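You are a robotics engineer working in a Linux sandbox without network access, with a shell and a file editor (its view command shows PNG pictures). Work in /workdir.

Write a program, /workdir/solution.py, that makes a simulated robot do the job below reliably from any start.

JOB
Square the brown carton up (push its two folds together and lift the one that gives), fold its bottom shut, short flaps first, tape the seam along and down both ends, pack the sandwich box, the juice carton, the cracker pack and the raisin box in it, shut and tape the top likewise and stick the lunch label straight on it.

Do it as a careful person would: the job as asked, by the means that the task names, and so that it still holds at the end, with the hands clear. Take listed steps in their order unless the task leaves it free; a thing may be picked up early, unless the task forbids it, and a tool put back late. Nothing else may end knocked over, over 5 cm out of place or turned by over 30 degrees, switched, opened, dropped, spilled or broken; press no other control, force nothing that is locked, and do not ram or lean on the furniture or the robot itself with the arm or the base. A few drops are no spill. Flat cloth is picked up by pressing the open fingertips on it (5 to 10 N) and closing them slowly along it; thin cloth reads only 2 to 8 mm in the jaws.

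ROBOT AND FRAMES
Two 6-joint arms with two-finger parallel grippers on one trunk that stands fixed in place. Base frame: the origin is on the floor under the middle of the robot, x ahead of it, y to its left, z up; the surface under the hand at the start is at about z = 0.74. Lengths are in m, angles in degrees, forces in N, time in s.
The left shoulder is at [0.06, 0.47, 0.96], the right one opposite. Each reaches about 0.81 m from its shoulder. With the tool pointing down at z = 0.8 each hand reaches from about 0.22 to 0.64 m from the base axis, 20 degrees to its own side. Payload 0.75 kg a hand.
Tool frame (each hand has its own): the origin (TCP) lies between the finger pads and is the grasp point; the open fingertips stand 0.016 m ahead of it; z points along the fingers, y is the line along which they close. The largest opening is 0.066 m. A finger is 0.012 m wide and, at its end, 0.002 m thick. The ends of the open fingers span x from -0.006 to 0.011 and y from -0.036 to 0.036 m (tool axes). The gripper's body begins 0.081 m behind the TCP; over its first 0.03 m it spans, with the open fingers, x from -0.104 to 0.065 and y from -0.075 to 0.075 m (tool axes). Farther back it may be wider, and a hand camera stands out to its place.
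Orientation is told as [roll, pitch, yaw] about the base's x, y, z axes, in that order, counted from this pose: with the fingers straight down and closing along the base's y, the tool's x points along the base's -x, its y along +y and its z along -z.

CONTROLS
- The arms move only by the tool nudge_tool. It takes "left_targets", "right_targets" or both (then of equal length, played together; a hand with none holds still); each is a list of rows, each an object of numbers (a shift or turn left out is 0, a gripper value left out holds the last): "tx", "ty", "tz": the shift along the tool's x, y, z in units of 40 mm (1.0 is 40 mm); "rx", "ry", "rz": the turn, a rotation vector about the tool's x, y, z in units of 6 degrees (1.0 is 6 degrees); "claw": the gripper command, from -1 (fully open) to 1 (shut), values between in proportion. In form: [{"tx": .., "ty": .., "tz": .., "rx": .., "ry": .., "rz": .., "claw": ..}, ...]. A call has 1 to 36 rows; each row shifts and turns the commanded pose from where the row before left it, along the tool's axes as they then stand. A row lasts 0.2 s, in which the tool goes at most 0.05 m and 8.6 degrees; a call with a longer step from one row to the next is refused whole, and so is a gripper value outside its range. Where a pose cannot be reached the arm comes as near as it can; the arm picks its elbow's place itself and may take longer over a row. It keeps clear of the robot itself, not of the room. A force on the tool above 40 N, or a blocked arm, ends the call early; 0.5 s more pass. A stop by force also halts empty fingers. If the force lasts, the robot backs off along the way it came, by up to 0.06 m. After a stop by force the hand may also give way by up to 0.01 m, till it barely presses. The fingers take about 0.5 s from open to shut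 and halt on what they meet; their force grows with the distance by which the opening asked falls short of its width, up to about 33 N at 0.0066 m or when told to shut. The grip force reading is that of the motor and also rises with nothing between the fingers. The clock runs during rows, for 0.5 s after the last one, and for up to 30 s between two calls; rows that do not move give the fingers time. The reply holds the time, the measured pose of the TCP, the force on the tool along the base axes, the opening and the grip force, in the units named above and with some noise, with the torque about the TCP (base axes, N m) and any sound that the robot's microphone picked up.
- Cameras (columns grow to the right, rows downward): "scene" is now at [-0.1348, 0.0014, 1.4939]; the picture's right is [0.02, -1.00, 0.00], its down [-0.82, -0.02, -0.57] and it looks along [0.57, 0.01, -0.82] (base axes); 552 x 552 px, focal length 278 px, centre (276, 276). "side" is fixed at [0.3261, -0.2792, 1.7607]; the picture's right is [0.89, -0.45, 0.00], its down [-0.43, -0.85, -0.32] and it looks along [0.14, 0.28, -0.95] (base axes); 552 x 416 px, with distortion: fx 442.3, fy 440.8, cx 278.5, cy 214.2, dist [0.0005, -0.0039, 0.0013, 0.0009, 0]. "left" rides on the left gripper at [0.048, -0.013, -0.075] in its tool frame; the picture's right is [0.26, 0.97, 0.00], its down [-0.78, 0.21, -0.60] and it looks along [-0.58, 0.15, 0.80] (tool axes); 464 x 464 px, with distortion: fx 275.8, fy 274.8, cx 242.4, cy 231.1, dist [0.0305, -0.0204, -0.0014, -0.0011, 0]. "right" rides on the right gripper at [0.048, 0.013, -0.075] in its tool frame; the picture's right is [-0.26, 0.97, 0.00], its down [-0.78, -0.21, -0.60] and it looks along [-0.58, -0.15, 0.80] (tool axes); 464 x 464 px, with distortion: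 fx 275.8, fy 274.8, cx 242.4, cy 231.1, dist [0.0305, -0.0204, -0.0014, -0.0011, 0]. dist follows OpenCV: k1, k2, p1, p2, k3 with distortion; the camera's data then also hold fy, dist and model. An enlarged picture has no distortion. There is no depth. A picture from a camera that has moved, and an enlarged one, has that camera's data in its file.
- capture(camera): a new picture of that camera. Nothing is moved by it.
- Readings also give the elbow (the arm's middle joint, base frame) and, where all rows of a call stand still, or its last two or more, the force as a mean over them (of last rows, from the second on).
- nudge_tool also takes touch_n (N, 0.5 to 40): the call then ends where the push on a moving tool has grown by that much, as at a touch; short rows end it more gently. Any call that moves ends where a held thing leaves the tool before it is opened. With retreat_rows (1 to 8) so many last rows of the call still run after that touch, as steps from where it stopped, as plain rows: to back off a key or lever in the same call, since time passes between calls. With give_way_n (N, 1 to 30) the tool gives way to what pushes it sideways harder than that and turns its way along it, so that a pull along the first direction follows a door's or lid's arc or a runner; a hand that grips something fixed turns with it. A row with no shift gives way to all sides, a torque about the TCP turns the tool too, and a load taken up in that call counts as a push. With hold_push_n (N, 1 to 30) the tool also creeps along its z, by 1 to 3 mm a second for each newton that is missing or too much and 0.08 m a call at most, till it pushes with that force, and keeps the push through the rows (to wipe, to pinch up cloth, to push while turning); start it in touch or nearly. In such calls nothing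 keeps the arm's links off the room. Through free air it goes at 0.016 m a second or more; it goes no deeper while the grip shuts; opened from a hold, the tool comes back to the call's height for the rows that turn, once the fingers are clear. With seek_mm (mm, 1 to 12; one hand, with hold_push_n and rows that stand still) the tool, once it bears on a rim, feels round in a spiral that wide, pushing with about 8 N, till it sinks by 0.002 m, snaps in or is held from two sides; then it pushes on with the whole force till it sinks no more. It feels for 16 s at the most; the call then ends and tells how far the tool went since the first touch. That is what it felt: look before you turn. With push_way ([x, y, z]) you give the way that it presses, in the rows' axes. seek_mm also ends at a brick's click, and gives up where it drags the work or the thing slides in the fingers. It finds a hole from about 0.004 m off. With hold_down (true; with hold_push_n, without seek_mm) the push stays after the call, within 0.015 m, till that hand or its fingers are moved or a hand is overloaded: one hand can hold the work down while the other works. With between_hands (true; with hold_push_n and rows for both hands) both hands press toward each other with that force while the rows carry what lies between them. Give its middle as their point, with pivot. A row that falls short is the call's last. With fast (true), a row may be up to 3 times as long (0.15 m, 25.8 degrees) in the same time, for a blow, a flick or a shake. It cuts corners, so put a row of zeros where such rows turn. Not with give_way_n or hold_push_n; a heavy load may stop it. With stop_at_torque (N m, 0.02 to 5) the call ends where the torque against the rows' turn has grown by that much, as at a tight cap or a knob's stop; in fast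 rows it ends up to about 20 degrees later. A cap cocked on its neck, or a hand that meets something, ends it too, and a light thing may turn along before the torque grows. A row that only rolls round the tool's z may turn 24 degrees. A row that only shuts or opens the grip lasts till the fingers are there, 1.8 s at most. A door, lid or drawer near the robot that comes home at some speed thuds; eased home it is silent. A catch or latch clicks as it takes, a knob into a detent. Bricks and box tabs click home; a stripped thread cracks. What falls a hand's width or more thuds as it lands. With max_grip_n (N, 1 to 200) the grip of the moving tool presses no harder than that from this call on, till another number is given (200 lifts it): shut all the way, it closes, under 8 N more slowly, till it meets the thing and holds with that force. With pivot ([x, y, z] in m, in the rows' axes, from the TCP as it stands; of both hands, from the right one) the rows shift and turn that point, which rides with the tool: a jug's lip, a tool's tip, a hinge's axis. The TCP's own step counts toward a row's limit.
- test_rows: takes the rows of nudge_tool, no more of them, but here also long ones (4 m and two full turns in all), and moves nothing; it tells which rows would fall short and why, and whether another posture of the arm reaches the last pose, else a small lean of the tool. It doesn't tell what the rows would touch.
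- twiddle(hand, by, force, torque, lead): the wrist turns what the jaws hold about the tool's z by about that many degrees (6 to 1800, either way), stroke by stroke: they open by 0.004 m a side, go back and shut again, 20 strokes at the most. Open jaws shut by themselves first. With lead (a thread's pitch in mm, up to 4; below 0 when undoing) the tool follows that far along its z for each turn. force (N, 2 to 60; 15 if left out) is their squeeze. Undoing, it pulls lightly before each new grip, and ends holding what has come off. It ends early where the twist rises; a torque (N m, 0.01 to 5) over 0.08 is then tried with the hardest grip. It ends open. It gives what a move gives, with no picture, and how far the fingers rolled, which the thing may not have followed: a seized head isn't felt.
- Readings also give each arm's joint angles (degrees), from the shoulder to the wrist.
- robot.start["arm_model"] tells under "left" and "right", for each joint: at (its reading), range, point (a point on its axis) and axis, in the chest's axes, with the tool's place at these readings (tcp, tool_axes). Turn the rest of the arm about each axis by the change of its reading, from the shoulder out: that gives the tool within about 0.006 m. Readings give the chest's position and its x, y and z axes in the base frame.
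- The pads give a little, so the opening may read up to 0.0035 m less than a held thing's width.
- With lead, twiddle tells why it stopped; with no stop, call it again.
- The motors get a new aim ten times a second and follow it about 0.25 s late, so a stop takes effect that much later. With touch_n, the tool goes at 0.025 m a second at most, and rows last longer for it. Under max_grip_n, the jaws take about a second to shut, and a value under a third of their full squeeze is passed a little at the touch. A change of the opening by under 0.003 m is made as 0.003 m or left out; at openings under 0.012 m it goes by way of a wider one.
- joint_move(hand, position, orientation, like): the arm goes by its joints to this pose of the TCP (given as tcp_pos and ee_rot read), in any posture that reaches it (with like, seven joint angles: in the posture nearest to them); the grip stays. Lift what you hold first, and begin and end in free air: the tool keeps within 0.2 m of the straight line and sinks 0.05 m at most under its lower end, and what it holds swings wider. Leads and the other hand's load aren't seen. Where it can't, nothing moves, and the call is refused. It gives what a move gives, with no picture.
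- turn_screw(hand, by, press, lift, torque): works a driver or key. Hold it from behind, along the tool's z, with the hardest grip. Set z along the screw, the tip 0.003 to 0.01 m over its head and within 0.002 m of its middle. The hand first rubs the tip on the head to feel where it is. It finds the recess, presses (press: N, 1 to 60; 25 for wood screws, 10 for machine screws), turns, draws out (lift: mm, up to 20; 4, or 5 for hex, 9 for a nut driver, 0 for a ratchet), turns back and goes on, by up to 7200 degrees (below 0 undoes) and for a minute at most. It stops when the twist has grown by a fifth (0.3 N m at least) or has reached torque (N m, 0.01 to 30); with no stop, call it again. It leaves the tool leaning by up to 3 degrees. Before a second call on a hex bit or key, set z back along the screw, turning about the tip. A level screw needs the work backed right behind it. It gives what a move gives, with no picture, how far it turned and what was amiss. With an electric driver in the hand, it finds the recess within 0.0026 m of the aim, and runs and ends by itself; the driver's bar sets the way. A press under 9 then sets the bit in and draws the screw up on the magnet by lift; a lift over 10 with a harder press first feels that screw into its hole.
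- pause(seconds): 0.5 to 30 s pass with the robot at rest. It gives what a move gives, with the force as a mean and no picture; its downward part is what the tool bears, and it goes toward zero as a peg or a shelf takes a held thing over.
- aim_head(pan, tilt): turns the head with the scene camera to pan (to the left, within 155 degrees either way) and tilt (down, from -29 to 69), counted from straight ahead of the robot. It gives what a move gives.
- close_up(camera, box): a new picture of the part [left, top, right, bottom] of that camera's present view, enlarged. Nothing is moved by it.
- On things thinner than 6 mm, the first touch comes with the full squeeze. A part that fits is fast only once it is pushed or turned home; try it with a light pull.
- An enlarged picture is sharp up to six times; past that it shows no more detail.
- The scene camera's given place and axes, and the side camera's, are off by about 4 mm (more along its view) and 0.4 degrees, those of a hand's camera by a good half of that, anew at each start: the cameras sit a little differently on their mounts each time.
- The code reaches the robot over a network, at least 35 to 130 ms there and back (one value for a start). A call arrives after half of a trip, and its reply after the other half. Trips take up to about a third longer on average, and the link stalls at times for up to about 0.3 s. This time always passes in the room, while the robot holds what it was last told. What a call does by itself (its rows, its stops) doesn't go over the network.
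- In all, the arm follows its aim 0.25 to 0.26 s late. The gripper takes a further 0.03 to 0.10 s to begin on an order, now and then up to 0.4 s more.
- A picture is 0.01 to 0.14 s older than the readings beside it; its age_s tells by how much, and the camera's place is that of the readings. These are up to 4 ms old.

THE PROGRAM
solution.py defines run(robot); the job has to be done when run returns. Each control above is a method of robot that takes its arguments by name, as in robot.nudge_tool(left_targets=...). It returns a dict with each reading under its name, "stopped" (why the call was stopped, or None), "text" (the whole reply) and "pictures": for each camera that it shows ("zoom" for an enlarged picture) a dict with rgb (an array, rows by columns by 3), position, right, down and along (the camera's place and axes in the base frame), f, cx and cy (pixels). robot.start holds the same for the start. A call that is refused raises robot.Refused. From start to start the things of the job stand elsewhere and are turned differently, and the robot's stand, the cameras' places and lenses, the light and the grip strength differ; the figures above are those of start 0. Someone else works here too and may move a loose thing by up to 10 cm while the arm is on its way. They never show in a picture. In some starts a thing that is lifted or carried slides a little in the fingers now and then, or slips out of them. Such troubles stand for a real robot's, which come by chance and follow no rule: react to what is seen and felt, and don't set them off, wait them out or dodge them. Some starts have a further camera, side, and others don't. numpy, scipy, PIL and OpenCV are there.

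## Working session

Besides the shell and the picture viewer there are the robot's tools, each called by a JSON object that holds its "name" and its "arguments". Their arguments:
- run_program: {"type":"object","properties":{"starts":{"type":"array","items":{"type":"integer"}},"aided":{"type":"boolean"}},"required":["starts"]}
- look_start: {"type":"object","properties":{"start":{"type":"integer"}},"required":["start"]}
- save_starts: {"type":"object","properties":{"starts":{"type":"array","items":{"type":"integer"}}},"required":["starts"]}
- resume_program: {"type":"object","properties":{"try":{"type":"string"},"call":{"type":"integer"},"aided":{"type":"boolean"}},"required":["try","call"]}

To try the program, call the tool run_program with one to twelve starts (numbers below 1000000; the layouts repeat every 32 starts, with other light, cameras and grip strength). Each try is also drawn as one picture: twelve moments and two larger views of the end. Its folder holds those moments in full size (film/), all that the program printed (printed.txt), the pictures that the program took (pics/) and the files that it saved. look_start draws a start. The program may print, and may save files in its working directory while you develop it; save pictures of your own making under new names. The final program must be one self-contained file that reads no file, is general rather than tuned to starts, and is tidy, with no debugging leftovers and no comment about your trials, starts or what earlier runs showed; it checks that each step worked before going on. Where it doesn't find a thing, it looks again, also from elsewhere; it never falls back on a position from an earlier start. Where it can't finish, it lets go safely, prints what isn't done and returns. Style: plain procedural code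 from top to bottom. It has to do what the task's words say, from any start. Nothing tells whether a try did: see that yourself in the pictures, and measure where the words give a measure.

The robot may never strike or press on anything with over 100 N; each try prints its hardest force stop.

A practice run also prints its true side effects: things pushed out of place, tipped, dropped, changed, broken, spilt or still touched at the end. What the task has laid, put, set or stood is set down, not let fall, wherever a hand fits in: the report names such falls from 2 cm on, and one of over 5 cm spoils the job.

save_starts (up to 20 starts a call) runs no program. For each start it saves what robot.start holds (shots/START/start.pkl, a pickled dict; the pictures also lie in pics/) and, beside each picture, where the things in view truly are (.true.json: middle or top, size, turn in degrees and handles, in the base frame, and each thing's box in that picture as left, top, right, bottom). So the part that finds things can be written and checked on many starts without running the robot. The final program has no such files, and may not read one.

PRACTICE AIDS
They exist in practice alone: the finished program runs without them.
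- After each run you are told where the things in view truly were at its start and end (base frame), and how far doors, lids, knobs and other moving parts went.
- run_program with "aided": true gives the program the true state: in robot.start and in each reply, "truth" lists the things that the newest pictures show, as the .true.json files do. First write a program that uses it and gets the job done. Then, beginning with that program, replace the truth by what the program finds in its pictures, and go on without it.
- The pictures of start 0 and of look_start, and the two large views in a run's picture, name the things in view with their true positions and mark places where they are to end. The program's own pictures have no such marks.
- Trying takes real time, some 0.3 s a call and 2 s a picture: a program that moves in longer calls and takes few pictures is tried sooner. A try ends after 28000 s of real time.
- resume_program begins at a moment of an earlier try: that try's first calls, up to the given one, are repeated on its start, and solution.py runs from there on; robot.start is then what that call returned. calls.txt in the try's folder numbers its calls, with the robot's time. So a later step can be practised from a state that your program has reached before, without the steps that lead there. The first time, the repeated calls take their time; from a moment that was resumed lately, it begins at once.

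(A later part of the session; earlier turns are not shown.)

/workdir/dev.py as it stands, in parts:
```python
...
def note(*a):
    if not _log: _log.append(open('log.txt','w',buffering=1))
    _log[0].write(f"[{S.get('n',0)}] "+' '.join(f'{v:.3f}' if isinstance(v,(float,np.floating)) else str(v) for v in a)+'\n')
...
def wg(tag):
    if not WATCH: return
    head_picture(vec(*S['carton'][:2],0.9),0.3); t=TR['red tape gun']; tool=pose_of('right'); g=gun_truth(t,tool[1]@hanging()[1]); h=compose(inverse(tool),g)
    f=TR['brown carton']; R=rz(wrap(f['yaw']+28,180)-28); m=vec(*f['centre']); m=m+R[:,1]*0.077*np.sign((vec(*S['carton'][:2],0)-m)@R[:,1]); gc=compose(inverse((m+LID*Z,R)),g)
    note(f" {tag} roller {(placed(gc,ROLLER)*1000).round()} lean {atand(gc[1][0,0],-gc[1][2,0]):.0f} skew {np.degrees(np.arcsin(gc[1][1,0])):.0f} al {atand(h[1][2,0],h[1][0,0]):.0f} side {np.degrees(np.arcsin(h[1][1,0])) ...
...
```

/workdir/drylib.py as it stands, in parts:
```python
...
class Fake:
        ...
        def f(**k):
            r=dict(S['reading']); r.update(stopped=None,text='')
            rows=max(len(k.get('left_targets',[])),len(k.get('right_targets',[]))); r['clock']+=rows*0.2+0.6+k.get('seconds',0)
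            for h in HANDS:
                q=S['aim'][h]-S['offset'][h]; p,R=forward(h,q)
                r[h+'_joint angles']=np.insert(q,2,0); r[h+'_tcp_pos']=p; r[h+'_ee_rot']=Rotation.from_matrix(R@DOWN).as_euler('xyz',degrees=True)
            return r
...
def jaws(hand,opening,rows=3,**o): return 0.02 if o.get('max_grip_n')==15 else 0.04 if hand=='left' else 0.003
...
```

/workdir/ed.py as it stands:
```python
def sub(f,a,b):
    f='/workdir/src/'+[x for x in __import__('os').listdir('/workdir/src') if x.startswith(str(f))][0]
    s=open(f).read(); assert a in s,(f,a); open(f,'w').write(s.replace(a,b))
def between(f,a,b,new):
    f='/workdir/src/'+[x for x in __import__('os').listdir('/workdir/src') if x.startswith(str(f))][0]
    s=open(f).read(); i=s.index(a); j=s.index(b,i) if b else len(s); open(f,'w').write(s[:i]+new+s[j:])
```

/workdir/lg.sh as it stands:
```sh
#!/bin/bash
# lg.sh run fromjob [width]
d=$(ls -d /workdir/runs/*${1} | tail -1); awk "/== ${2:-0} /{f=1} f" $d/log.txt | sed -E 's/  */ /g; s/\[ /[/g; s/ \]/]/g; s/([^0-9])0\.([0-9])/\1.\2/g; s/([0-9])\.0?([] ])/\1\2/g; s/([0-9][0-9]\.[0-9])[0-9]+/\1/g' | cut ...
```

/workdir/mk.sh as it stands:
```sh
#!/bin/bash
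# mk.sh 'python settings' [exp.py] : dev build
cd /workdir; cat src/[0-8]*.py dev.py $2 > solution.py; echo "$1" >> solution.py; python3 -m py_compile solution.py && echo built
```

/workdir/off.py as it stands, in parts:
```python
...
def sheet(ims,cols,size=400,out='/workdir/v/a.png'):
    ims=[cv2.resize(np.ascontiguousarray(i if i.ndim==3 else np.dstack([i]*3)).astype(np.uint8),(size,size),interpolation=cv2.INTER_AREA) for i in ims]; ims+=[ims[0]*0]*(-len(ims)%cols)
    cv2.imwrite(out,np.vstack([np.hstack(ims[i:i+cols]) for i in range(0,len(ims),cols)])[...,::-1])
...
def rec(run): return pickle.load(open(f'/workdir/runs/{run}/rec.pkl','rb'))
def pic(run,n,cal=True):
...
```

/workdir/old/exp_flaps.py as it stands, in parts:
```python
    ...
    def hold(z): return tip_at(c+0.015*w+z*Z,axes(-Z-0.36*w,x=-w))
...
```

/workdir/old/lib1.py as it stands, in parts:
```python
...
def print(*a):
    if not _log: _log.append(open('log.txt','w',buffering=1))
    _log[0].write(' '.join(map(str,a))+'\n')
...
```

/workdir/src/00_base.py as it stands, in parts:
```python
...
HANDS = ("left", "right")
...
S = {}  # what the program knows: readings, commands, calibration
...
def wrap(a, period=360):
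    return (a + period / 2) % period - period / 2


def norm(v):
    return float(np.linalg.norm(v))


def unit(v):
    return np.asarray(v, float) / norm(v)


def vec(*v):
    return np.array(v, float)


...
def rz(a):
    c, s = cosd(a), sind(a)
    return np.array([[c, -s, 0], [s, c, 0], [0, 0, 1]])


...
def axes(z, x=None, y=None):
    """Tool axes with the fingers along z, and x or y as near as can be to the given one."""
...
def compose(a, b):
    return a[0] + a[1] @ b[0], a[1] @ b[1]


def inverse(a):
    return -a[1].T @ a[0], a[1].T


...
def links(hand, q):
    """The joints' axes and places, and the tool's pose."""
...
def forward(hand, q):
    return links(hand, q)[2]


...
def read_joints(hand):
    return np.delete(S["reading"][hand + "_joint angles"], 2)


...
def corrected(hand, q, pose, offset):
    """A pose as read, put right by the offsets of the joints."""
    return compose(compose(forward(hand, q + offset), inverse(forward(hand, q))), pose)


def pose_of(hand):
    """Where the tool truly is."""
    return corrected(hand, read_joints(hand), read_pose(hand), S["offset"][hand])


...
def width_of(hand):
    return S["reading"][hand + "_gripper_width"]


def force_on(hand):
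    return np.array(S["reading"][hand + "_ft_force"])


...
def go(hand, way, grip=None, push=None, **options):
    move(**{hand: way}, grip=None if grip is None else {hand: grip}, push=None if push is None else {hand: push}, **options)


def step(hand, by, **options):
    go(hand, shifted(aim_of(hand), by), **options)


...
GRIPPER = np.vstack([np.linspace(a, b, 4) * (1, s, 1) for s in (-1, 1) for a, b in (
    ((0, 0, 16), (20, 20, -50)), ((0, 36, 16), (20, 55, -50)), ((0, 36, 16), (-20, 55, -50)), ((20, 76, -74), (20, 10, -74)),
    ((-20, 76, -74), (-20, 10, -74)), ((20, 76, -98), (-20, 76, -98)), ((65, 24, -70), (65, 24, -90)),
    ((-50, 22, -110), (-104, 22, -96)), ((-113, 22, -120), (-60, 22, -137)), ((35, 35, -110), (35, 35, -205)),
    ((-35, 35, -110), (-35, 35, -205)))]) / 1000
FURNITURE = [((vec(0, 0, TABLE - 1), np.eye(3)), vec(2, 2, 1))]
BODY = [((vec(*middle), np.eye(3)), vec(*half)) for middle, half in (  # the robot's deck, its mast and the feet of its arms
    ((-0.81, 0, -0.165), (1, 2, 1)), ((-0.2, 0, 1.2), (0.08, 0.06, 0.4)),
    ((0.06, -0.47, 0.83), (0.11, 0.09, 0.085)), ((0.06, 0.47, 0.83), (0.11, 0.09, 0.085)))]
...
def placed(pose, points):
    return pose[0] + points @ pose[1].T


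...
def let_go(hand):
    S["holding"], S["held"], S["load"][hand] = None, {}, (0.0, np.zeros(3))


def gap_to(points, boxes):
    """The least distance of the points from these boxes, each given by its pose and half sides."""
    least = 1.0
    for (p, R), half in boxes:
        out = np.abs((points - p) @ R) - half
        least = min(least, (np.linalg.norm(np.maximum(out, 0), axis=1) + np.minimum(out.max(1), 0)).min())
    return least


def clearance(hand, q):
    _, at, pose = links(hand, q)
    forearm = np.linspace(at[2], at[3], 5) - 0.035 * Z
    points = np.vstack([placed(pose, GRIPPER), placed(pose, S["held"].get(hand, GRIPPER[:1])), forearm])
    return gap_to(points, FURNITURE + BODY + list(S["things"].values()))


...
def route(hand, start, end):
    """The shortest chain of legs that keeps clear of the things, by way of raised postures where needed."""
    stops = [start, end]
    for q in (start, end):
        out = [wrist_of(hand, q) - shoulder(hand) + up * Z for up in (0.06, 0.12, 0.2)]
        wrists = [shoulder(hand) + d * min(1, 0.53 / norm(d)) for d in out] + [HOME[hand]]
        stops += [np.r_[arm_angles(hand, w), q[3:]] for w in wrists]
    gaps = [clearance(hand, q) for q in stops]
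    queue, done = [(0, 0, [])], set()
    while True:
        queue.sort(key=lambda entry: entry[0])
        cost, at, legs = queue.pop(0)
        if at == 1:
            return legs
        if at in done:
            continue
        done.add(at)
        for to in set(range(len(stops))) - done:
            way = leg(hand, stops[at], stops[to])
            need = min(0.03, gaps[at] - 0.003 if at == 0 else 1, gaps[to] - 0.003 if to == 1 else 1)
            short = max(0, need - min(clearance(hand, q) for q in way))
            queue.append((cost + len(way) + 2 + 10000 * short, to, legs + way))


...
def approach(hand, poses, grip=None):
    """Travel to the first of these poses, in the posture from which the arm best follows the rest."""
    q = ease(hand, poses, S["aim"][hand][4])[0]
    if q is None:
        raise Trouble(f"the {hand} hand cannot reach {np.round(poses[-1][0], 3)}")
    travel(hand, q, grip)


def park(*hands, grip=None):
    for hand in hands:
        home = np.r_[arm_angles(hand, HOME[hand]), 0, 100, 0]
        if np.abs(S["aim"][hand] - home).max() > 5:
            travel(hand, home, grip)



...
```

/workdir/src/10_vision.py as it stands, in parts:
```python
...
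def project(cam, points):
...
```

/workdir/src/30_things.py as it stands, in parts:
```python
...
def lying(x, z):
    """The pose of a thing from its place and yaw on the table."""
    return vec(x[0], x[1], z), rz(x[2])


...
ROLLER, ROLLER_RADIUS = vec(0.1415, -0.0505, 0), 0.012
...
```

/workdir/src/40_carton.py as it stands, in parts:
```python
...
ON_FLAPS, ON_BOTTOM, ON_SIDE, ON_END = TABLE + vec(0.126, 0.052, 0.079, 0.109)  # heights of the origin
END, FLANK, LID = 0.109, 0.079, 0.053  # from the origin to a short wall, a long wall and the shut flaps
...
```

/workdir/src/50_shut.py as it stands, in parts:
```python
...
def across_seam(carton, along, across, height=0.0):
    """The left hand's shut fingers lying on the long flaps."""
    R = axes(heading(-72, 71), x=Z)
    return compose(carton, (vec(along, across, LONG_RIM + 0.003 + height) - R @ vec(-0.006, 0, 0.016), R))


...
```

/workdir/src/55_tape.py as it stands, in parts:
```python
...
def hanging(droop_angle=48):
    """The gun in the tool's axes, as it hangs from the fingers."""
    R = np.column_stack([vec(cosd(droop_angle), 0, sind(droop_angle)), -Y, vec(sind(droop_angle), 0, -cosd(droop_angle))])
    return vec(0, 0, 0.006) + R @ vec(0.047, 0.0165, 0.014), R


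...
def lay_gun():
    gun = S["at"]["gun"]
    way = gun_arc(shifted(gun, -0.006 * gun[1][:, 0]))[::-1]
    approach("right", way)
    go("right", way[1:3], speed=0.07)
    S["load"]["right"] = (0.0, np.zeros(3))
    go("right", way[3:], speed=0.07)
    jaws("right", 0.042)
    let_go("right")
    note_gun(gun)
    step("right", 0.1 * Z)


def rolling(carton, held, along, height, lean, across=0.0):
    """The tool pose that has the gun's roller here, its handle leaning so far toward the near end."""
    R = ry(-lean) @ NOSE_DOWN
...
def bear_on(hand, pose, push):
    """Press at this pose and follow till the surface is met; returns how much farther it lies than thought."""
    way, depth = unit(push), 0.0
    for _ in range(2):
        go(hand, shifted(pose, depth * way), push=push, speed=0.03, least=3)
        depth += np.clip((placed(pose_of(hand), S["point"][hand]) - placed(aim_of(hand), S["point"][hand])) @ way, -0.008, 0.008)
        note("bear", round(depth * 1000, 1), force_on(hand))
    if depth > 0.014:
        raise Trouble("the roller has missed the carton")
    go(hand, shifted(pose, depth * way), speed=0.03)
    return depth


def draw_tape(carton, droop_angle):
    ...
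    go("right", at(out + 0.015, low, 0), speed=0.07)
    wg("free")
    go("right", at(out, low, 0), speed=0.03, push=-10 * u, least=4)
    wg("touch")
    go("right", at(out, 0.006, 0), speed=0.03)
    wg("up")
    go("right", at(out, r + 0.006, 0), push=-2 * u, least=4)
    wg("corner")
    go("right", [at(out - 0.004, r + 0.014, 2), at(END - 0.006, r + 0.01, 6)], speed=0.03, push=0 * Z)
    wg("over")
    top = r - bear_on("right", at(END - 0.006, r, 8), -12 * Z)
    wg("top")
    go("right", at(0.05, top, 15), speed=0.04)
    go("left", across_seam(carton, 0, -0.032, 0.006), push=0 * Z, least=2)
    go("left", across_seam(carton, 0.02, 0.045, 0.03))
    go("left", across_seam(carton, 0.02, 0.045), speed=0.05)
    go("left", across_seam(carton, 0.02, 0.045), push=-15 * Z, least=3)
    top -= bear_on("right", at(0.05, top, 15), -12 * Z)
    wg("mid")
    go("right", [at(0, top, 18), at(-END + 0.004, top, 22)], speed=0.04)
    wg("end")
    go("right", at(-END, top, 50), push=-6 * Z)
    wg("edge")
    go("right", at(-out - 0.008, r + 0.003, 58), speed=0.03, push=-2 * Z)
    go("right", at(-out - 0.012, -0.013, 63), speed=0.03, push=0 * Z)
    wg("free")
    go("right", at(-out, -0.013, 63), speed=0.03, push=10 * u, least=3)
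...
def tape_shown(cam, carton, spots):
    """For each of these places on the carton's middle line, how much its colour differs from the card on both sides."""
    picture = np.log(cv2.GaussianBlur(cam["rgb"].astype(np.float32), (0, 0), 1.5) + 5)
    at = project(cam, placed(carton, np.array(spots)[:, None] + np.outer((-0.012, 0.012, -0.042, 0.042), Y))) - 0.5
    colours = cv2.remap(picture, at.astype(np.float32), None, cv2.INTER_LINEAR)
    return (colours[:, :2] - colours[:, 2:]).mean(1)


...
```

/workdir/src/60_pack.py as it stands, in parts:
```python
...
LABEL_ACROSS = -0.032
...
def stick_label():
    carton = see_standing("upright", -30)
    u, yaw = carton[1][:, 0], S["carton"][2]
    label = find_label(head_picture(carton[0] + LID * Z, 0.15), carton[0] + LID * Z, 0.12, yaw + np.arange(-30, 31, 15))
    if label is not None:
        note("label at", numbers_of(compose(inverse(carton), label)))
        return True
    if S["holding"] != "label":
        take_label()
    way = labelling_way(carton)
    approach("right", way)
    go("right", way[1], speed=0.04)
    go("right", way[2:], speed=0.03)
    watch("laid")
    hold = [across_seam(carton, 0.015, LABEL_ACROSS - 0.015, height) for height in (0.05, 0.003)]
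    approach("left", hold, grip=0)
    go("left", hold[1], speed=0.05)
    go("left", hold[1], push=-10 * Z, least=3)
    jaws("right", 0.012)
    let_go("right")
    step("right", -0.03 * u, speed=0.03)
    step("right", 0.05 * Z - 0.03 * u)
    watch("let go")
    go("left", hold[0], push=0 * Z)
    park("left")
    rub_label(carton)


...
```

```bash
cd /workdir; grep STOP runs/063_start4/log.txt | cut -c100-260 | head -3; python3 - <<'EOF'
exec(open('off.py').read())
r,pics,_=rec('063_start4')
for n,sent,aim,rep in r:
    if 476<=n<=480: print(n,aim['left'].round(),aim['right'].round(),rep['left_tcp_pos'],rep['left_joint angles'],rep['right_tcp_pos'],rep['stopped'])
print(sorted(pics))
ims=[pic('063_start4',n)['rgb'] for n in (440,454,456,471,478,487)]
sheet(ims,3,480)
EOF
```

```text
ngs are from after the stop) (hand on the 
ngs are from after the stop) (hand on the 
gs are from after the stop) (hand on the o
476 [ 17. -37. 126.   0. 100.   0.] [  79.   38.   76.  -53.   91. -150.] [0.1804, 0.4223, 1.0466] [18.5, -38.3, 0.0, 126.1, 2.1, 101.2, 3.9] [0.2964, -0.0499, 0.9314] None
477 [ 17. -37. 126.   0. 100.   0.] [  80.   42.   77.  -45.   83. -147.] [0.1804, 0.4223, 1.0466] [18.5, -38.3, 0.0, 126.1, 2.1, 101.2, 3.9] [0.2764, -0.0387, 0.873] None
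479 [49. 40. 86. 97. 49. 57.] [  80.   42.   77.  -45.   83. -147.] [0.3012, 0.0063, 0.9352] [43.7, 26.7, 0.0, 101.0, 82.4, 58.3, 51.4] [0.3247, -0.0789, 0.869] stopped in row 20 (left hand): the force on the tool passed its limit at 47 N (the readings are from after the stop) (hand on the other arm); the commanded pose is now the measured one
480 [ 44.  27. 100.  80.  57.  49.] [  73.   42.   79.  -47.   85. -145.] [0.3052, 0.0047, 0.9378] [43.5, 27.0, 0.0, 100.2, 82.4, 58.3, 52.0] [0.3261, -0.0798, 0.8711] None
[413, 414, 415, 418, 425, 427, 432, 434, 436, 438, 440, 453, 454, 456, 458, 459, 460, 461, 466, 471, 478, 487, 488, 493, 503, 504, 509, 518, 519, 524, 530, 531, 537, 538]
```

View /workdir/v/a.png

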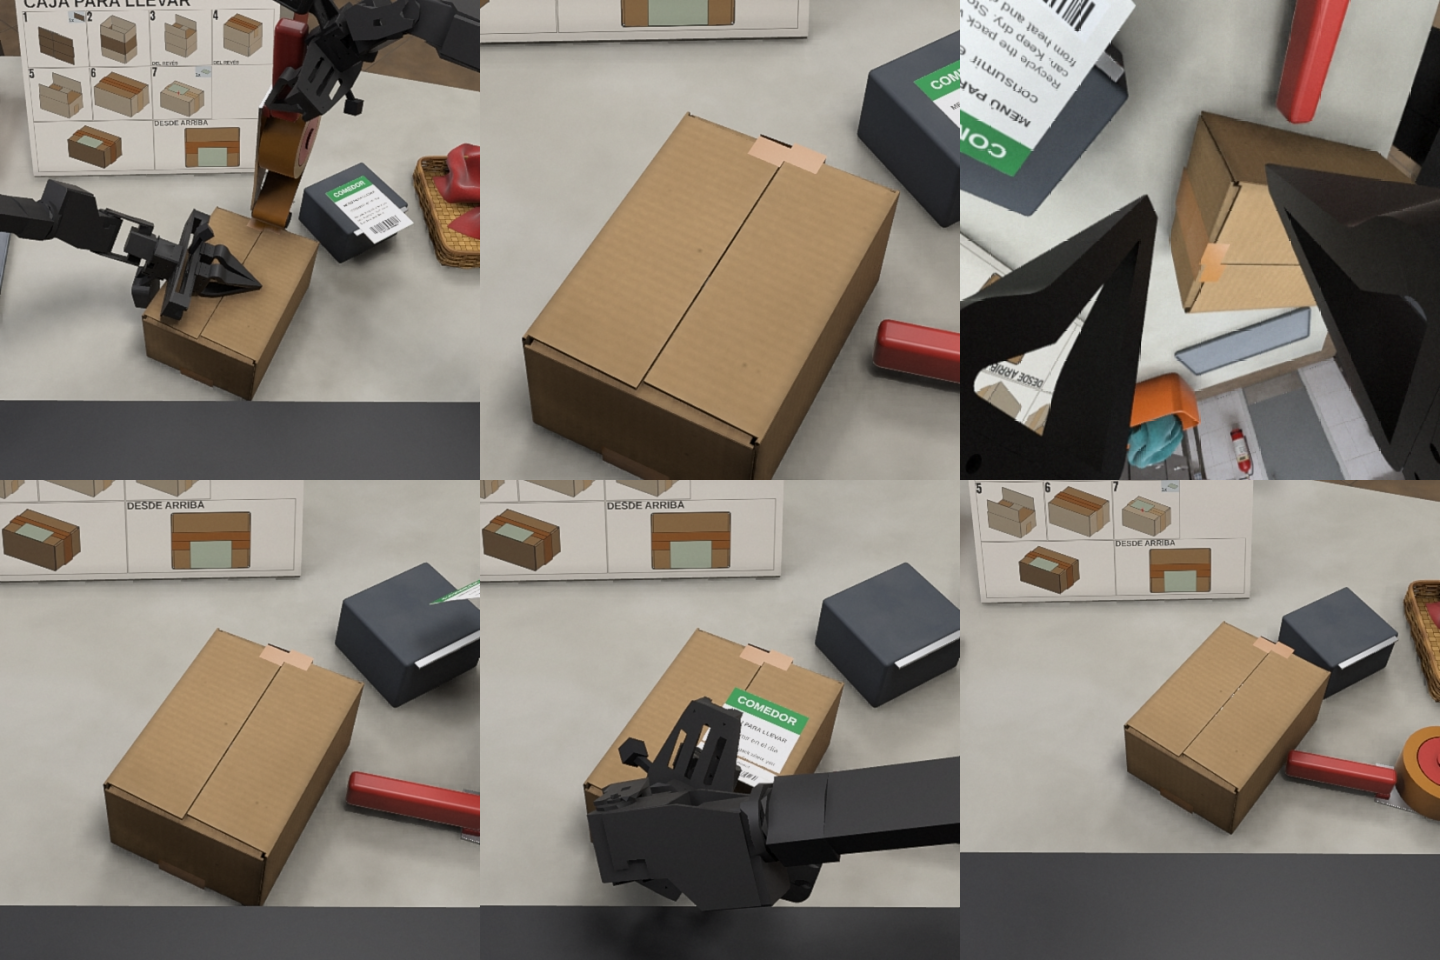

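```bash
cd /workdir; cat > _e.py <<'EOF'
from ed import *
sub("55",'''    go("right", [at(out - 0.004, r + 0.014, 2), at(END - 0.006, r + 0.01, 6)], speed=0.03, push=0 * Z)
    wg("over")
    top = r - bear_on("right", at(END - 0.006, r, 8), -12 * Z)
''','''    go("right", [at(out - 0.006, r + 0.01, 2), at(END - 0.016, r + 0.007, 6)], speed=0.03, push=-3 * u)
    wg("over")
    top = r - bear_on("right", at(END - 0.018, r, 8), -12 * Z - 3 * u)
''')
sub("55",'''    top -= bear_on("right", at(0.05, top, 15), -12 * Z)
''','''    top -= bear_on("right", at(0.05, top, 15), -12 * Z - 3 * u)
''')
sub("55",'''    way, depth = unit(push), 0.0
''','''    way, depth = -Z, 0.0
''')
sub("00",'''def clearance(hand, q):
    _, at, pose = links(hand, q)
    forearm = np.linspace(at[2], at[3], 5) - 0.035 * Z
    points = np.vstack([placed(pose, GRIPPER), placed(pose, S["held"].get(hand, GRIPPER[:1])), forearm])
    return gap_to(points, FURNITURE + BODY + list(S["things"].values()))
''','''def obstacles(hand):
    """The boxes that this hand keeps clear of: the room, the robot's body and its other arm."""
    other = HANDS[hand == "left"]
    _, at, (p, R) = links(other, S["aim"][other])
    arm = [((p + R @ middle, R), half) for middle, half in HAND_BOXES]
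    arm.append((((at[2] + at[3]) / 2, axes(at[3] - at[2], x=Z)), vec(0.035, 0.035, 0.17)))
    return FURNITURE + BODY + list(S["things"].values()) + arm


def clearance(hand, q, boxes):
    _, at, pose = links(hand, q)
    forearm = np.linspace(at[2], at[3], 5) - 0.035 * Z
    return gap_to(np.vstack([placed(pose, GRIPPER), placed(pose, S["held"].get(hand, GRIPPER[:1])), forearm]), boxes)
''')
sub("00",'''    stops = [start, end]
''','''    stops, boxes = [start, end], obstacles(hand)
''')
sub("00",'clearance(hand, q) for q in','clearance(hand, q, boxes) for q in')
sub("00",'''FURNITURE = [''','''HAND_BOXES = np.array([((0, 0, -30), (20, 50, 46)), ((0, 0, -86), (20, 76, 12)), ((-24, 0, -103), (89, 24, 34)), ((0, 0, -155), (35, 35, 50))]) / 1000
FURNITURE = [''')
sub("00",'''    least = 1.0
    for (p, R), half in boxes:
        out = np.abs((points - p) @ R) - half
        least = min(least, (np.linalg.norm(np.maximum(out, 0), axis=1) + np.minimum(out.max(1), 0)).min())
    return least
''','''    middles, turns, halves = (np.array(part) for part in zip(*[(p, R, half) for (p, R), half in boxes]))
    out = np.abs((points - middles[:, None]) @ turns) - halves[:, None]
    return (np.linalg.norm(np.maximum(out, 0), axis=2) + np.minimum(out.max(2), 0)).min()
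''')
sub("60",'''    hold = [across_seam(carton, 0.015, LABEL_ACROSS - 0.015, height) for height in (0.05, 0.003)]
    approach("left", hold, grip=0)
    go("left", hold[1], speed=0.05)
    go("left", hold[1], push=-10 * Z, least=3)
    jaws("right", 0.012)
    let_go("right")
    step("right", -0.03 * u, speed=0.03)
    step("right", 0.05 * Z - 0.03 * u)
    watch("let go")
    go("left", hold[0], push=0 * Z)
    park("left")
''','''    let_go("right")
    jaws("right", 0.012)
    step("right", -0.03 * u, speed=0.03)
    watch("back")
    step("right", 0.05 * Z - 0.03 * u)
    watch("let go")
''')
EOF
python3 _e.py; sed -i 's/clearance(hand,\([a-z]\))/clearance(hand,\1,obstacles(hand))/g' drylib.py; cat >> dev.py <<'EOF'
def lab():
    t=TR.get('lunch label'); f=TR['brown carton']; R=rz(wrap(f['yaw']+28,180)-28); m=vec(*f['centre']); m=m+R[:,1]*0.077*np.sign((vec(*S['carton'][:2],0)-m)@R[:,1])
    return f"label {(((vec(*t['centre'])-m)@R)*1000).round()} yaw {wrap(t['yaw']+90-f['yaw'],180)} {t.get('tilt')} n{t['n']}" if t else ''
_watch=watch
def watch(tag):
    _watch(tag)
    if WATCH and S['job']==17: note(lab())
EOF
./mk.sh "RESUME=('060_start4',16)"
```

```text
built
```

{"name": "resume_program", "arguments": {"try": "060_start4", "call": 412, "aided": true}}

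```text
start 4: the program ran to its end; ended at 964 s after 118 calls; force stops 0; side effects: none; picture: runs/064_start4/film.png
truly, at the start (base frame, m): brown carton middle [0.454, 0.088, 0.742], turned -88.0 degrees; sandwich box middle [0.513, 0.387, 0.764], turned -86.0 degrees; brown carton inside top [0.409, 0.086, 0.819], turned -88.0 degrees; juice carton middle [0.435, 0.382, 0.763], turned -86.0 degrees; cracker pack middle [0.362, 0.378, 0.758], turned -86.0 degrees; raisin box middle [0.292, 0.373, 0.755], turned -86.0 degrees; lunch label middle [0.497, -0.257, 0.815], turned -59.0 degrees; lunch tray middle [0.405, 0.38, 0.745], turned -86.0 degrees; brown carton back bottom flap middle [0.37, -0.065, 0.751], turned to 0.4 degrees (shut 90.0, open 0.0); brown carton front bottom flap middle [0.365, 0.085, 0.742], turned to 0.0 degrees (shut 90.0, open 0.0); brown carton left bottom flap middle [0.368, 0.115, 0.748], turned to 0.0 degrees (shut 90.0, open 0.0); brown carton back wall middle [0.459, -0.062, 0.751], turned to 178.0 degrees (shut 90.0, open 0.0); brown carton left wall middle [0.453, 0.118, 0.748], turned to 2.0 degrees (shut 90.0, open 0.0); brown carton left top flap middle [0.538, 0.121, 0.748], turned to 0.0 degrees (shut 90.0, open 0.0); teal t-shirt middle [0.708, 0.509, 0.788], its own corners (two of the hem, then the upper outer ends) [[0.716, 0.415, 0.748], [0.689, 0.519, 0.746], [0.837, 0.428, 0.756], [0.648, 0.44, 0.745]], the middle of its top edge [0.74, 0.619, 0.749], 12% lying open; brown carton front top flap middle [0.543, 0.091, 0.742], turned to 0.0 degrees (shut 90.0, open 0.0)
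truly, at the end (base frame, m): brown carton middle [0.384, 0.017, 0.792], turned -28.0 degrees; brown carton inside top [0.348, -0.05, 0.748], turned -28.0 degrees; juice carton middle [0.409, -0.068, 0.766], turned -116.0 degrees; cracker pack middle [0.358, -0.036, 0.757], turned 60.0 degrees; raisin box middle [0.368, -0.019, 0.782], turned 61.0 degrees; lunch label middle [0.333, -0.075, 0.845], turned -117.0 degrees; red tape gun middle [0.31, -0.31, 0.769], turned -104.0 degrees; lunch tray middle [0.408, 0.38, 0.745], turned -86.0 degrees; brown carton back wall middle [0.317, -0.121, 0.792], turned to 92.5 degrees (shut 90.0, open 0.0); brown carton back top flap middle [0.335, -0.087, 0.843], turned to 90.2 degrees (shut 90.0, open 0.0)
truly, parts that move: brown carton back bottom flap turns from 90 (shut) to 0 (open) degrees: 0.4 at the start, 0.4 to 90 on the way, 90 at the end; brown carton front bottom flap turns from 90 (shut) to 0 (open) degrees: 0 at the start, 0 to 90 on the way, 90 at the end; brown carton left bottom flap turns from 90 (shut) to 0 (open) degrees: 0 at the start, 0 to 0 on the way, 0 at the end; brown carton back wall turns from 90 (shut) to 0 (open) degrees: 178 at the start, 92.5 to 178 on the way, 92.5 at the end; brown carton left wall turns from 90 (shut) to 0 (open) degrees: 2 at the start, 2 to 87.5 on the way, 87.5 at the end; brown carton left top flap turns from 90 (shut) to 0 (open) degrees: 0 at the start, 0 to 90 on the way, 89.9 at the end; brown carton front top flap turns from 90 (shut) to 0 (open) degrees: 0 at the start, 0 to 90.3 on the way, 90.2 at the end; brown carton back top flap turns from 90 (shut) to 0 (open) degrees: 52.1 at the start, 52.1 to 90.3 on the way, 90.2 at the end
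The carton is packed, taped and labelled.
```

```bash
cd /workdir; ./lg.sh 064_start4 16 170 | head -70
```

```text
[412] == 16 tape_seam upright t=779 cpu=0
[413] seen upright [.351 -.049] [-28 -2 83 92 56 50] .010 | m[.346 -.05 .792] y-28 t90 btf=52
[413] here 4.028
[418] gun [-3 -6.938 0] .940
[421] gun width .022
[425] held [48 -.004 .006] .588 .022
[427] confirm [-1 1 0] 34
[432] free roller [140 -2 -44] lean -0 skew -1 al 48 side -0 F [-4 -11 -4] m [.343 -.049]
[433] heard: rip, snap, rip
[434] touch roller [125 5 -54] lean 5 skew -1 al 49 side -7 F [8 6 -7] m [.343 -.049]
[435] heard: snap, rip, rip
[436] up roller [124 4 -6] lean 4 skew -2 al 48 side -7 F [8 3 -11] m [.343 -.049]
[438] corner roller [117 1 9] lean 0 skew -2 al 48 side -2 F [1 2 -10] m [.343 -.049]
[440] over roller [81 4 12] lean 5 skew -1 al 48 side -1 F [6 13 -2] m [.343 -.049]
[441] heard: rip
[441] bear -3.400 [4 2.8 15.8]
[442] bear -3.600 [-3.8 -4.8 3.9]
[444] top roller [81 1 11] lean 6 skew -1 al 48 side -0 F [-1 -7 3] m [.343 -.049]
[445] heard: rip
[450] bear -.300 [3.7 2.5 6]
[451] bear -.300 [.8 .1 2.7]
[453] mid roller [45 1 11] lean 14 skew -0 al 48 side -1 F [2 2 5] m [.343 -.049]
[454] heard: rip, rip, rip, rip
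[455] end roller [-99 -2 11] lean 23 skew -1 al 48 side -2 F [5 -6 6] m [.343 -.049]
[457] edge roller [-99 -1 12] lean 51 skew 0 al 47 side -3 F [7 -8 -1] m [.343 -.049]
[460] free roller [-122 5 -12] lean 63 skew 1 al 48 side -1 F [9 -9 -2] m [.343 -.049]
[461] heard: rip
[462] wall roller [-117 3 -11] lean 63 skew 2 al 47 side 1 F [-18 6 -4] m [.343 -.049]
[464] down roller [-117 1 -10] lean 69 skew 1 al 43 side -1 F [-15 -0 9] m [.343 -.049]
[466] heard: snap
[476] seen upright [.349 -.047] [-28 -1 90 90 84 86] .000 | m[.346 -.05 .792] y-28 t90 btf=90
[476] here 4.281
[479] tape [.11 .1 .08 .07 .06 .05 .03 .02 .01 0 -0 -.01 -.02 -.02 -.02 -.03 -.02 -.02 -.02 -.01] [.04 .01 -0 -0] [.08 .06 .06 .06]
[479] == 17 stick_label t=878 cpu=4
[481] seen upright [.349 -.047] [-28 -1 90 90 83 86] .010 | m[.346 -.05 .792] y-28 t90 btf=90
[489] label [-1 -4 0] .000 .822
[494] peeled | m[.346 -.05 .792] y-28 t90 btf=90 ftf=90 rbf=90 rtf=90 rw=88 F [1 0 -0] [2 -2 -4]
[494] label [206 -157 132] yaw 59 45 n494
[501] laid | m[.346 -.05 .792] y-28 t90 btf=90 fbf=90 ftf=90 ltf=90 lw=88 rbf=90 rtf=90 rw=88 F [0 -0 -0] [-2 3 10]
[501] label [3 -28 65] yaw 1 1 n501
[504] back | m[.346 -.05 .792] y-28 t90 btf=90 fbf=90 ftf=90 ltf=90 lw=88 rbf=90 rtf=90 rw=88 F [1 -0 -0] [-1 -11 1]
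[504] label [-2 -28 53] yaw 1 1 n504
[506] let go | m[.346 -.05 .792] y-28 t90 btf=90 fbf=90 ftf=90 ltf=90 lw=88 rbf=90 rtf=90 rw=88 F [1 -0 0] [1 1 -5]
[506] label [-2 -28 53] yaw 1 1 n506
[529] seen upright [.354 -.049] [-28 -1 89 90 86 86] .010 | m[.351 -.052 .792] y-28 t90 btf=90
[530] label at [-.005 -.031 1.5]
[530] == end t=963 cpu=8
```

```bash
cd /workdir; cat > t3.py <<'EOF'
exec(open('off.py').read())
run=sys.argv[1]; r,pics,(head,offset,mount)=rec(run); carton=lying(vec(*map(float,sys.argv[2:5])),ON_BOTTOM); S['offset']=offset
for n,sent,aim,rep in r:
    if int(sys.argv[5])<=n<=int(sys.argv[6]):
        S['reading']=rep; pt=placed(hanging(48),ROLLER)
        f=lambda pose:((placed(compose(inverse(carton),pose),pt)-LID*Z)*1000).round()
        print(n,'aim',f(forward('right',aim['right'])),'read',f(pose_of('right')),'cmd',f(corrected('right',read_joints('right'),sent['right'],offset['right'])),(force_on('right')@carton[1]).round(),read_joints('right').round(),width_of('right'))
EOF
python3 t3.py 064_start4 .351 -.049 -28 431 466; python3 t3.py 061_start4 .355 -.054 -26 212 226 | sed 's/^/61 /'
```

```text
431 aim [136.  -5. -45.] read [134.  -6. -42.] cmd [138. -58.  10.] [ -4. -11.  -4.] [ 32.  20.  84.  29.  43. -42.] 0.0219
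433 aim [121.  -5. -45.] read [ 97.   0. -47.] cmd [140.  10. -26.] [ 8.  6. -7.] [ 35.  19.  87.  29.  41. -38.] 0.023
435 aim [121.  -5.   6.] read [96. -0.  1.] cmd [ 60.  17. -19.] [  8.   3. -11.] [ 35.  17.  80.  25.  49. -32.] 0.023
437 aim [121.  -5.  18.] read [105.  -3.  15.] cmd [58. 18. 37.] [  1.   2. -10.] [ 35.  17.  78.  24.  51. -32.] 0.0219
439 aim [93. -4. 19.] read [72.  0. 17.] cmd [112.  11.  50.] [ 6. 13. -2.] [ 43.  12.  85.  14.  44. -23.] 0.0216
441 aim [91. -3. 12.] read [75.  4. 16.] cmd [75.  9. 43.] [ 2.  4. 16.] [ 44.  10.  88.  11.  40. -21.] 0.0216
442 aim [91. -3. 16.] read [74.  0. 16.] cmd [72. -5.  1.] [-1. -6.  4.] [ 44.  10.  87.  10.  42. -21.] 0.0216
443 aim [91. -3. 16.] read [74. -1. 16.] cmd [73. -1. 13.] [-1. -7.  3.] [ 44.  10.  87.  10.  42. -21.] 0.0216
445 aim [50. -2. 16.] read [38.  0. 16.] cmd [73.  1. 16.] [2. 5. 8.] [55.  6. 93. -9. 37. -3.] 0.0216
446 aim [50. -2. 16.] read [38.  0. 16.] cmd [28. -2. 15.] [2. 4. 7.] [55.  6. 93. -9. 37. -3.] 0.0216
447 aim [50. -2. 16.] read [38.  0. 16.] cmd [28. -2. 15.] [2. 4. 7.] [55.  6. 93. -9. 37. -3.] 0.0216
448 aim [50. -2. 16.] read [38.  0. 16.] cmd [28. -2. 15.] [3. 4. 6.] [55.  6. 93. -9. 37. -3.] 0.0216
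449 aim [50. -2. 16.] read [37.  0. 16.] cmd [28. -2. 15.] [1. 3. 7.] [55.  6. 93. -9. 37. -3.] 0.0216
450 aim [50. -2. 16.] read [37.  0. 16.] cmd [28. -2. 15.] [2. 4. 6.] [55.  6. 93. -9. 37. -3.] 0.0216
451 aim [50. -2. 16.] read [37. -0. 16.] cmd [28. -2. 15.] [1. 0. 3.] [55.  6. 93. -9. 37. -3.] 0.0216
452 aim [50. -2. 16.] read [37. -0. 16.] cmd [28. -2. 16.] [2. 2. 5.] [55.  6. 93. -9. 37. -3.] 0.0216
454 aim [-105.   -1.   16.] read [-113.   -1.   15.] cmd [29.  5. 24.] [ 5. -6.  6.] [ 83.  11.  88. -39.  50.  34.] 0.0216
456 aim [-109.    4.   16.] read [-115.    1.   10.] cmd [-131.   -2.   13.] [ 7. -8. -1.] [100.  28.  80. -66.  70.  45.] 0.0219
458 aim [-129.    5.   15.] read [-133.    4.   10.] cmd [-117.    9.   21.] [ 8. -9. -4.] [104.  36.  73. -70.  77.  44.] 0.0216
459 aim [-133.    6.  -13.] read [-135.    6.  -12.] cmd [-134.   13.   29.] [ 9. -9. -2.] [106.  43.  71. -74.  79.  45.] 0.0216
461 aim [-121.    6.  -13.] read [-125.    9.   -6.] cmd [-135.   15.    6.] [-18.   6.  -4.] [106.  41.  74. -75.  77.  44.] 0.0219
463 aim [-121.    6.  -45.] read [-128.   16.  -12.] cmd [-77.  15.  24.] [-15.  -0.   9.] [106.  43.  74. -78.  77.  44.] 0.0216
465 aim [-133.    5.  -43.] read [-138.    8.  -36.] cmd [-74.  12. -20.] [ 3. -3. -5.] [105.  43.  73. -73.  76.  49.] 0.0216
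466 aim [-191.   -1.   65.] read [-192.   -0.   62.] cmd [-134.   17.  -20.] [-2.  5. -7.] [ 92.  17.  71. -37.  65.  34.] 0.0216
61 212 aim [-118.    3.   81.] read [-129.    1.   66.] cmd [-122.    4.   84.] [  8. -11.  -7.] [100.  27.  68. -59.  77.  34.] 0.0219
61 213 aim [-138.    3.   88.] read [-142.    2.   83.] cmd [-126.    8.   86.] [ 10. -11.  -6.] [104.  35.  59. -66.  84.  30.] 0.0219
61 214 aim [-142.    2.   60.] read [-141.    3.   57.] cmd [-141.   10.  103.] [-11.  11.  -5.] [108.  33.  74. -73.  80.  39.] 0.0219
61 216 aim [-130.    2.   60.] read [-122.    5.   64.] cmd [-143.    9.   84.] [-18.  11.  -4.] [106.  32.  77. -74.  78.  38.] 0.0219
61 218 aim [-130.    2.   29.] read [-116.    5.   39.] cmd [-86.   9.  97.] [-9. -0.  1.] [106.  33.  80. -76.  77.  42.] 0.0221
61 220 aim [-142.    2.   29.] read [-144.    3.   32.] cmd [-85.   8.  56.] [ 8. -9. -3.] [108.  35.  77. -74.  78.  43.] 0.0221
61 221 aim [-142.    3.   57.] read [-143.    4.   59.] cmd [-143.    8.   46.] [ 8. -8. -5.] [106.  40.  60. -70.  85.  32.] 0.0221
61 223 aim [-130.    3.   57.] read [-116.    6.   60.] cmd [-141.    9.   75.] [-17.  13.  -5.] [104.  39.  63. -70.  84.  30.] 0.0221
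61 225 aim [-130.    3.   29.] read [-116.    5.   39.] cmd [-85.  11.  96.] [-6. -2.  2.] [104.  40.  66. -71.  82.  34.] 0.0221
```

```bash
cd /workdir; python3 - <<'EOF'
exec(open('off.py').read())
def crop(n,run='064_start4',p=vec(0.25,0.0,0.84),r=110):
    c=pic(run,n); u,v=project(c,p).astype(int); im=c['rgb']; return (np.clip(im[max(v-r,0):v+r,max(u-r,0):u+r].astype(float)/255,0,1)**0.6*255)
ims=[crop(460),crop(462),crop(464),pic('064_start4',477)['rgb'],pic('064_start4',479)['rgb'],pic('064_start4',530)['rgb']]
sheet(ims,3,480)
EOF
```

```text
(no output)
```

View /workdir/v/a.png

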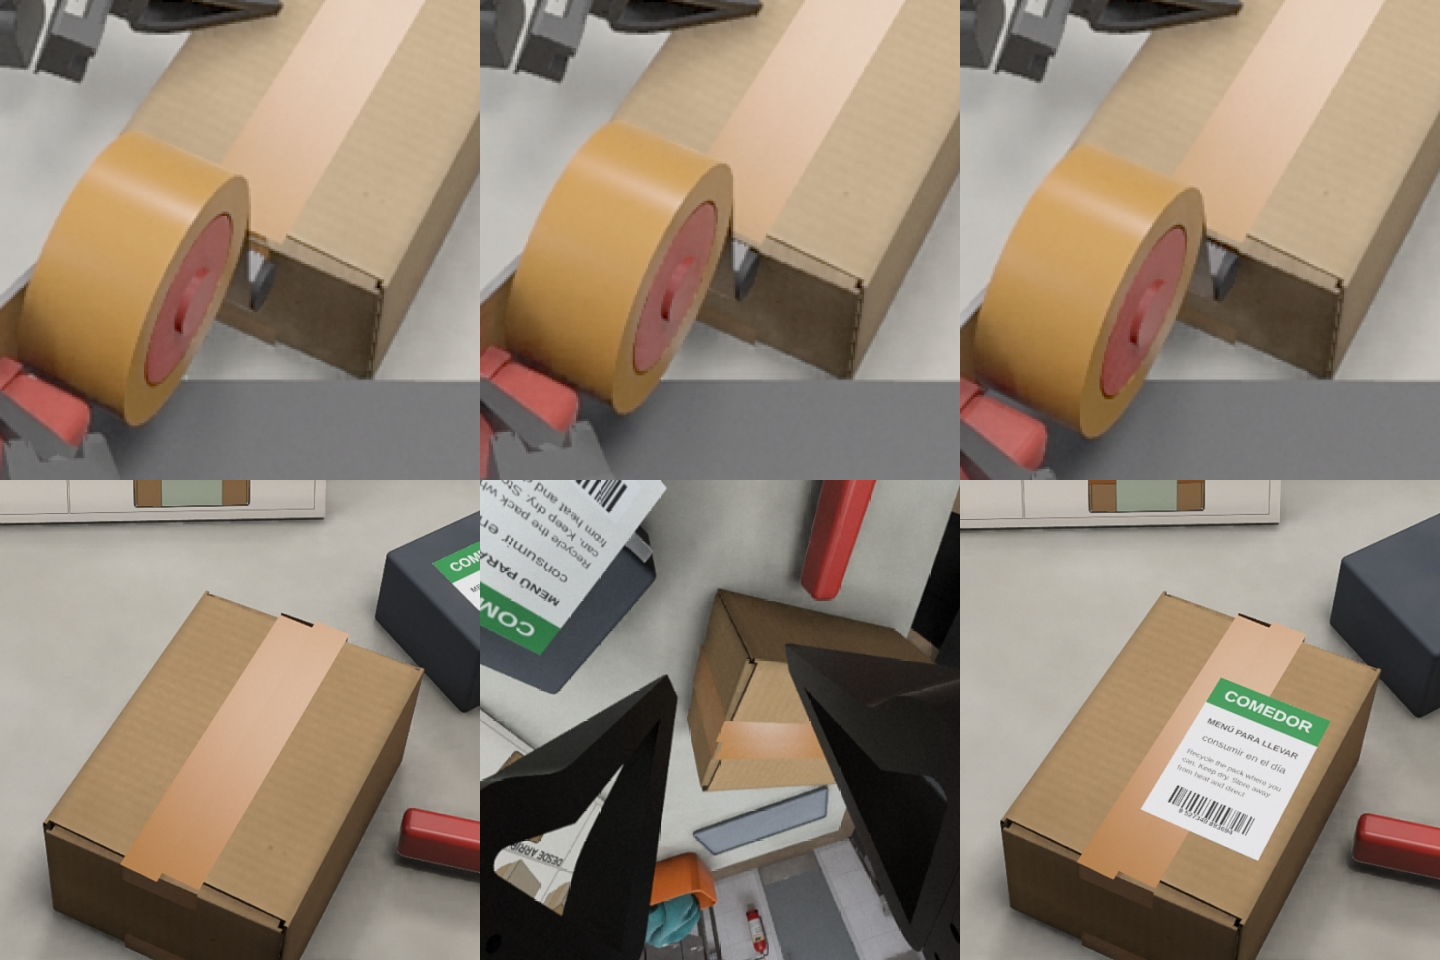

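```bash
cd /workdir; cat > t4.py <<'EOF'
exec(open('off.py').read())
import re
np.set_printoptions(precision=2,suppress=True,linewidth=250)
for run in sys.argv[1:]:
    L=open(f'runs/{run}/log.txt').read().split('\n'); pics=rec(run)[1]
    for i,l in enumerate(L):
        if re.match(r'\[\d+\] tape ',l):
            n=int(l[1:l.index(']')]); s=[x for x in L[:i] if ' seen ' in x][-1]; v=list(map(float,re.findall(r'-?\d+\.?\d*',s.split('seen')[1])[:3]))
            carton=lying(v,ON_BOTTOM if 'upright' in s else ON_FLAPS); ns=[k for k in sorted(pics) if k<=n][-2:]; cam,hc=pic(run,ns[0]),pic(run,ns[1])
            seam=tape_shown(cam,carton,[(a,0,LID) for a in np.linspace(-0.095,0.095,10)]); near=tape_shown(cam,carton,[(-END,0,h) for h in (0.04,0.03,0.02,0.01)]); far=tape_shown(hc,carton,[(END,0,h) for h in (0.04,0.03,0.02,0.01)])
            print(run,n)
            for nm,d in (('seam',seam),('near',near),('far',far)): print(' ',nm,'rg',((d[:,0]-d[:,1])*100).round().astype(int),'gb',((d[:,1]-d[:,2])*100).round().astype(int),'l',(d.mean(1)*100).round().astype(int))
EOF
python3 t4.py 060_start0 060_start4 060_start13 063_start4 064_start4 | sed 's/  */ /g'
```

```text
060_start0 237
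 seam rg [11 9 6 4 2 1 0 1 1 3] gb [ 13 6 0 -6 -9 -11 -11 -11 -10 -7] l [-1 4 9 15 18 19 19 18 17 15]
 near rg [20 6 0 0] gb [51 12 -1 0] l [-23 -4 3 3]
 far rg [13 12 12 12] gb [11 10 12 13] l [-2 0 0 1]
060_start0 493
 seam rg [15 14 12 9 7 5 4 2 2 2] gb [24 18 12 6 1 -4 -7 -8 -9 -8] l [-10 -8 -3 2 8 10 13 17 18 16]
 near rg [-1 0 0 0] gb [ 0 0 1 -1] l [0 0 0 0]
 far rg [14 14 14 13] gb [22 23 22 20] l [-3 -2 -1 0]
060_start4 237
 seam rg [ 8 4 2 0 -2 -2 -2 -1 1 3] gb [ 1 -5 -9 -11 -13 -13 -13 -12 -10 -7] l [10 15 19 24 27 27 25 22 20 18]
 near rg [15 6 1 1] gb [24 7 0 1] l [-7 -4 -1 -2]
 far rg [13 12 11 11] gb [15 13 11 11] l [-4 -2 1 2]
060_start4 477
 seam rg [10 7 4 1 -2 -4 -5 -5 -5 -3] gb [ 8 1 -4 -9 -11 -13 -14 -14 -14 -11] l [ 2 7 13 19 23 24 25 28 27 23]
 near rg [1 0 0 1] gb [0 1 1 1] l [-6 -5 -3 -4]
 far rg [17 16 16 15] gb [31 29 27 25] l [-7 -5 -3 -1]
060_start13 241
 seam rg [ -2 -8 -13 -17 -19 -19 -19 -18 -16 -13] gb [ -2 -8 -12 -15 -17 -17 -17 -16 -14 -11] l [ 9 14 19 24 25 25 24 22 20 17]
 near rg [22 6 1 -1] gb [49 9 -1 1] l [-26 -5 0 -1]
 far rg [12 12 12 12] gb [15 15 16 17] l [-2 -2 -2 -2]
060_start13 496
 seam rg [ 11 7 2 -4 -9 -13 -16 -17 -18 -17] gb [ 12 5 -1 -6 -9 -13 -14 -16 -15 -14] l [-3 2 8 13 15 17 21 24 22 21]
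 near rg [16 0 0 0] gb [20 2 1 2] l [-9 -5 -4 -7]
 far rg [15 14 13 13] gb [24 23 22 20] l [-5 -3 -2 0]
063_start4 456
 seam rg [ 0 0 0 0 0 0 0 0 0 -1] gb [ -1 0 0 0 0 0 0 0 -1 -12] l [ 2 1 1 2 1 0 1 0 0 23]
 near rg [2 1 1 1] gb [0 0 1 1] l [-4 -3 -3 -2]
 far rg [9 7 7 7] gb [5 2 2 1] l [10 12 13 14]
064_start4 479
 seam rg [11 8 5 3 1 -1 -2 -3 -2 -1] gb [ 9 2 -4 -9 -11 -13 -13 -14 -14 -12] l [ 1 7 13 19 23 24 26 30 28 24]
 near rg [4 1 0 0] gb [-4 0 2 0] l [17 -4 -4 -3]
 far rg [8 6 6 6] gb [3 1 1 0] l [12 12 14 14]
```

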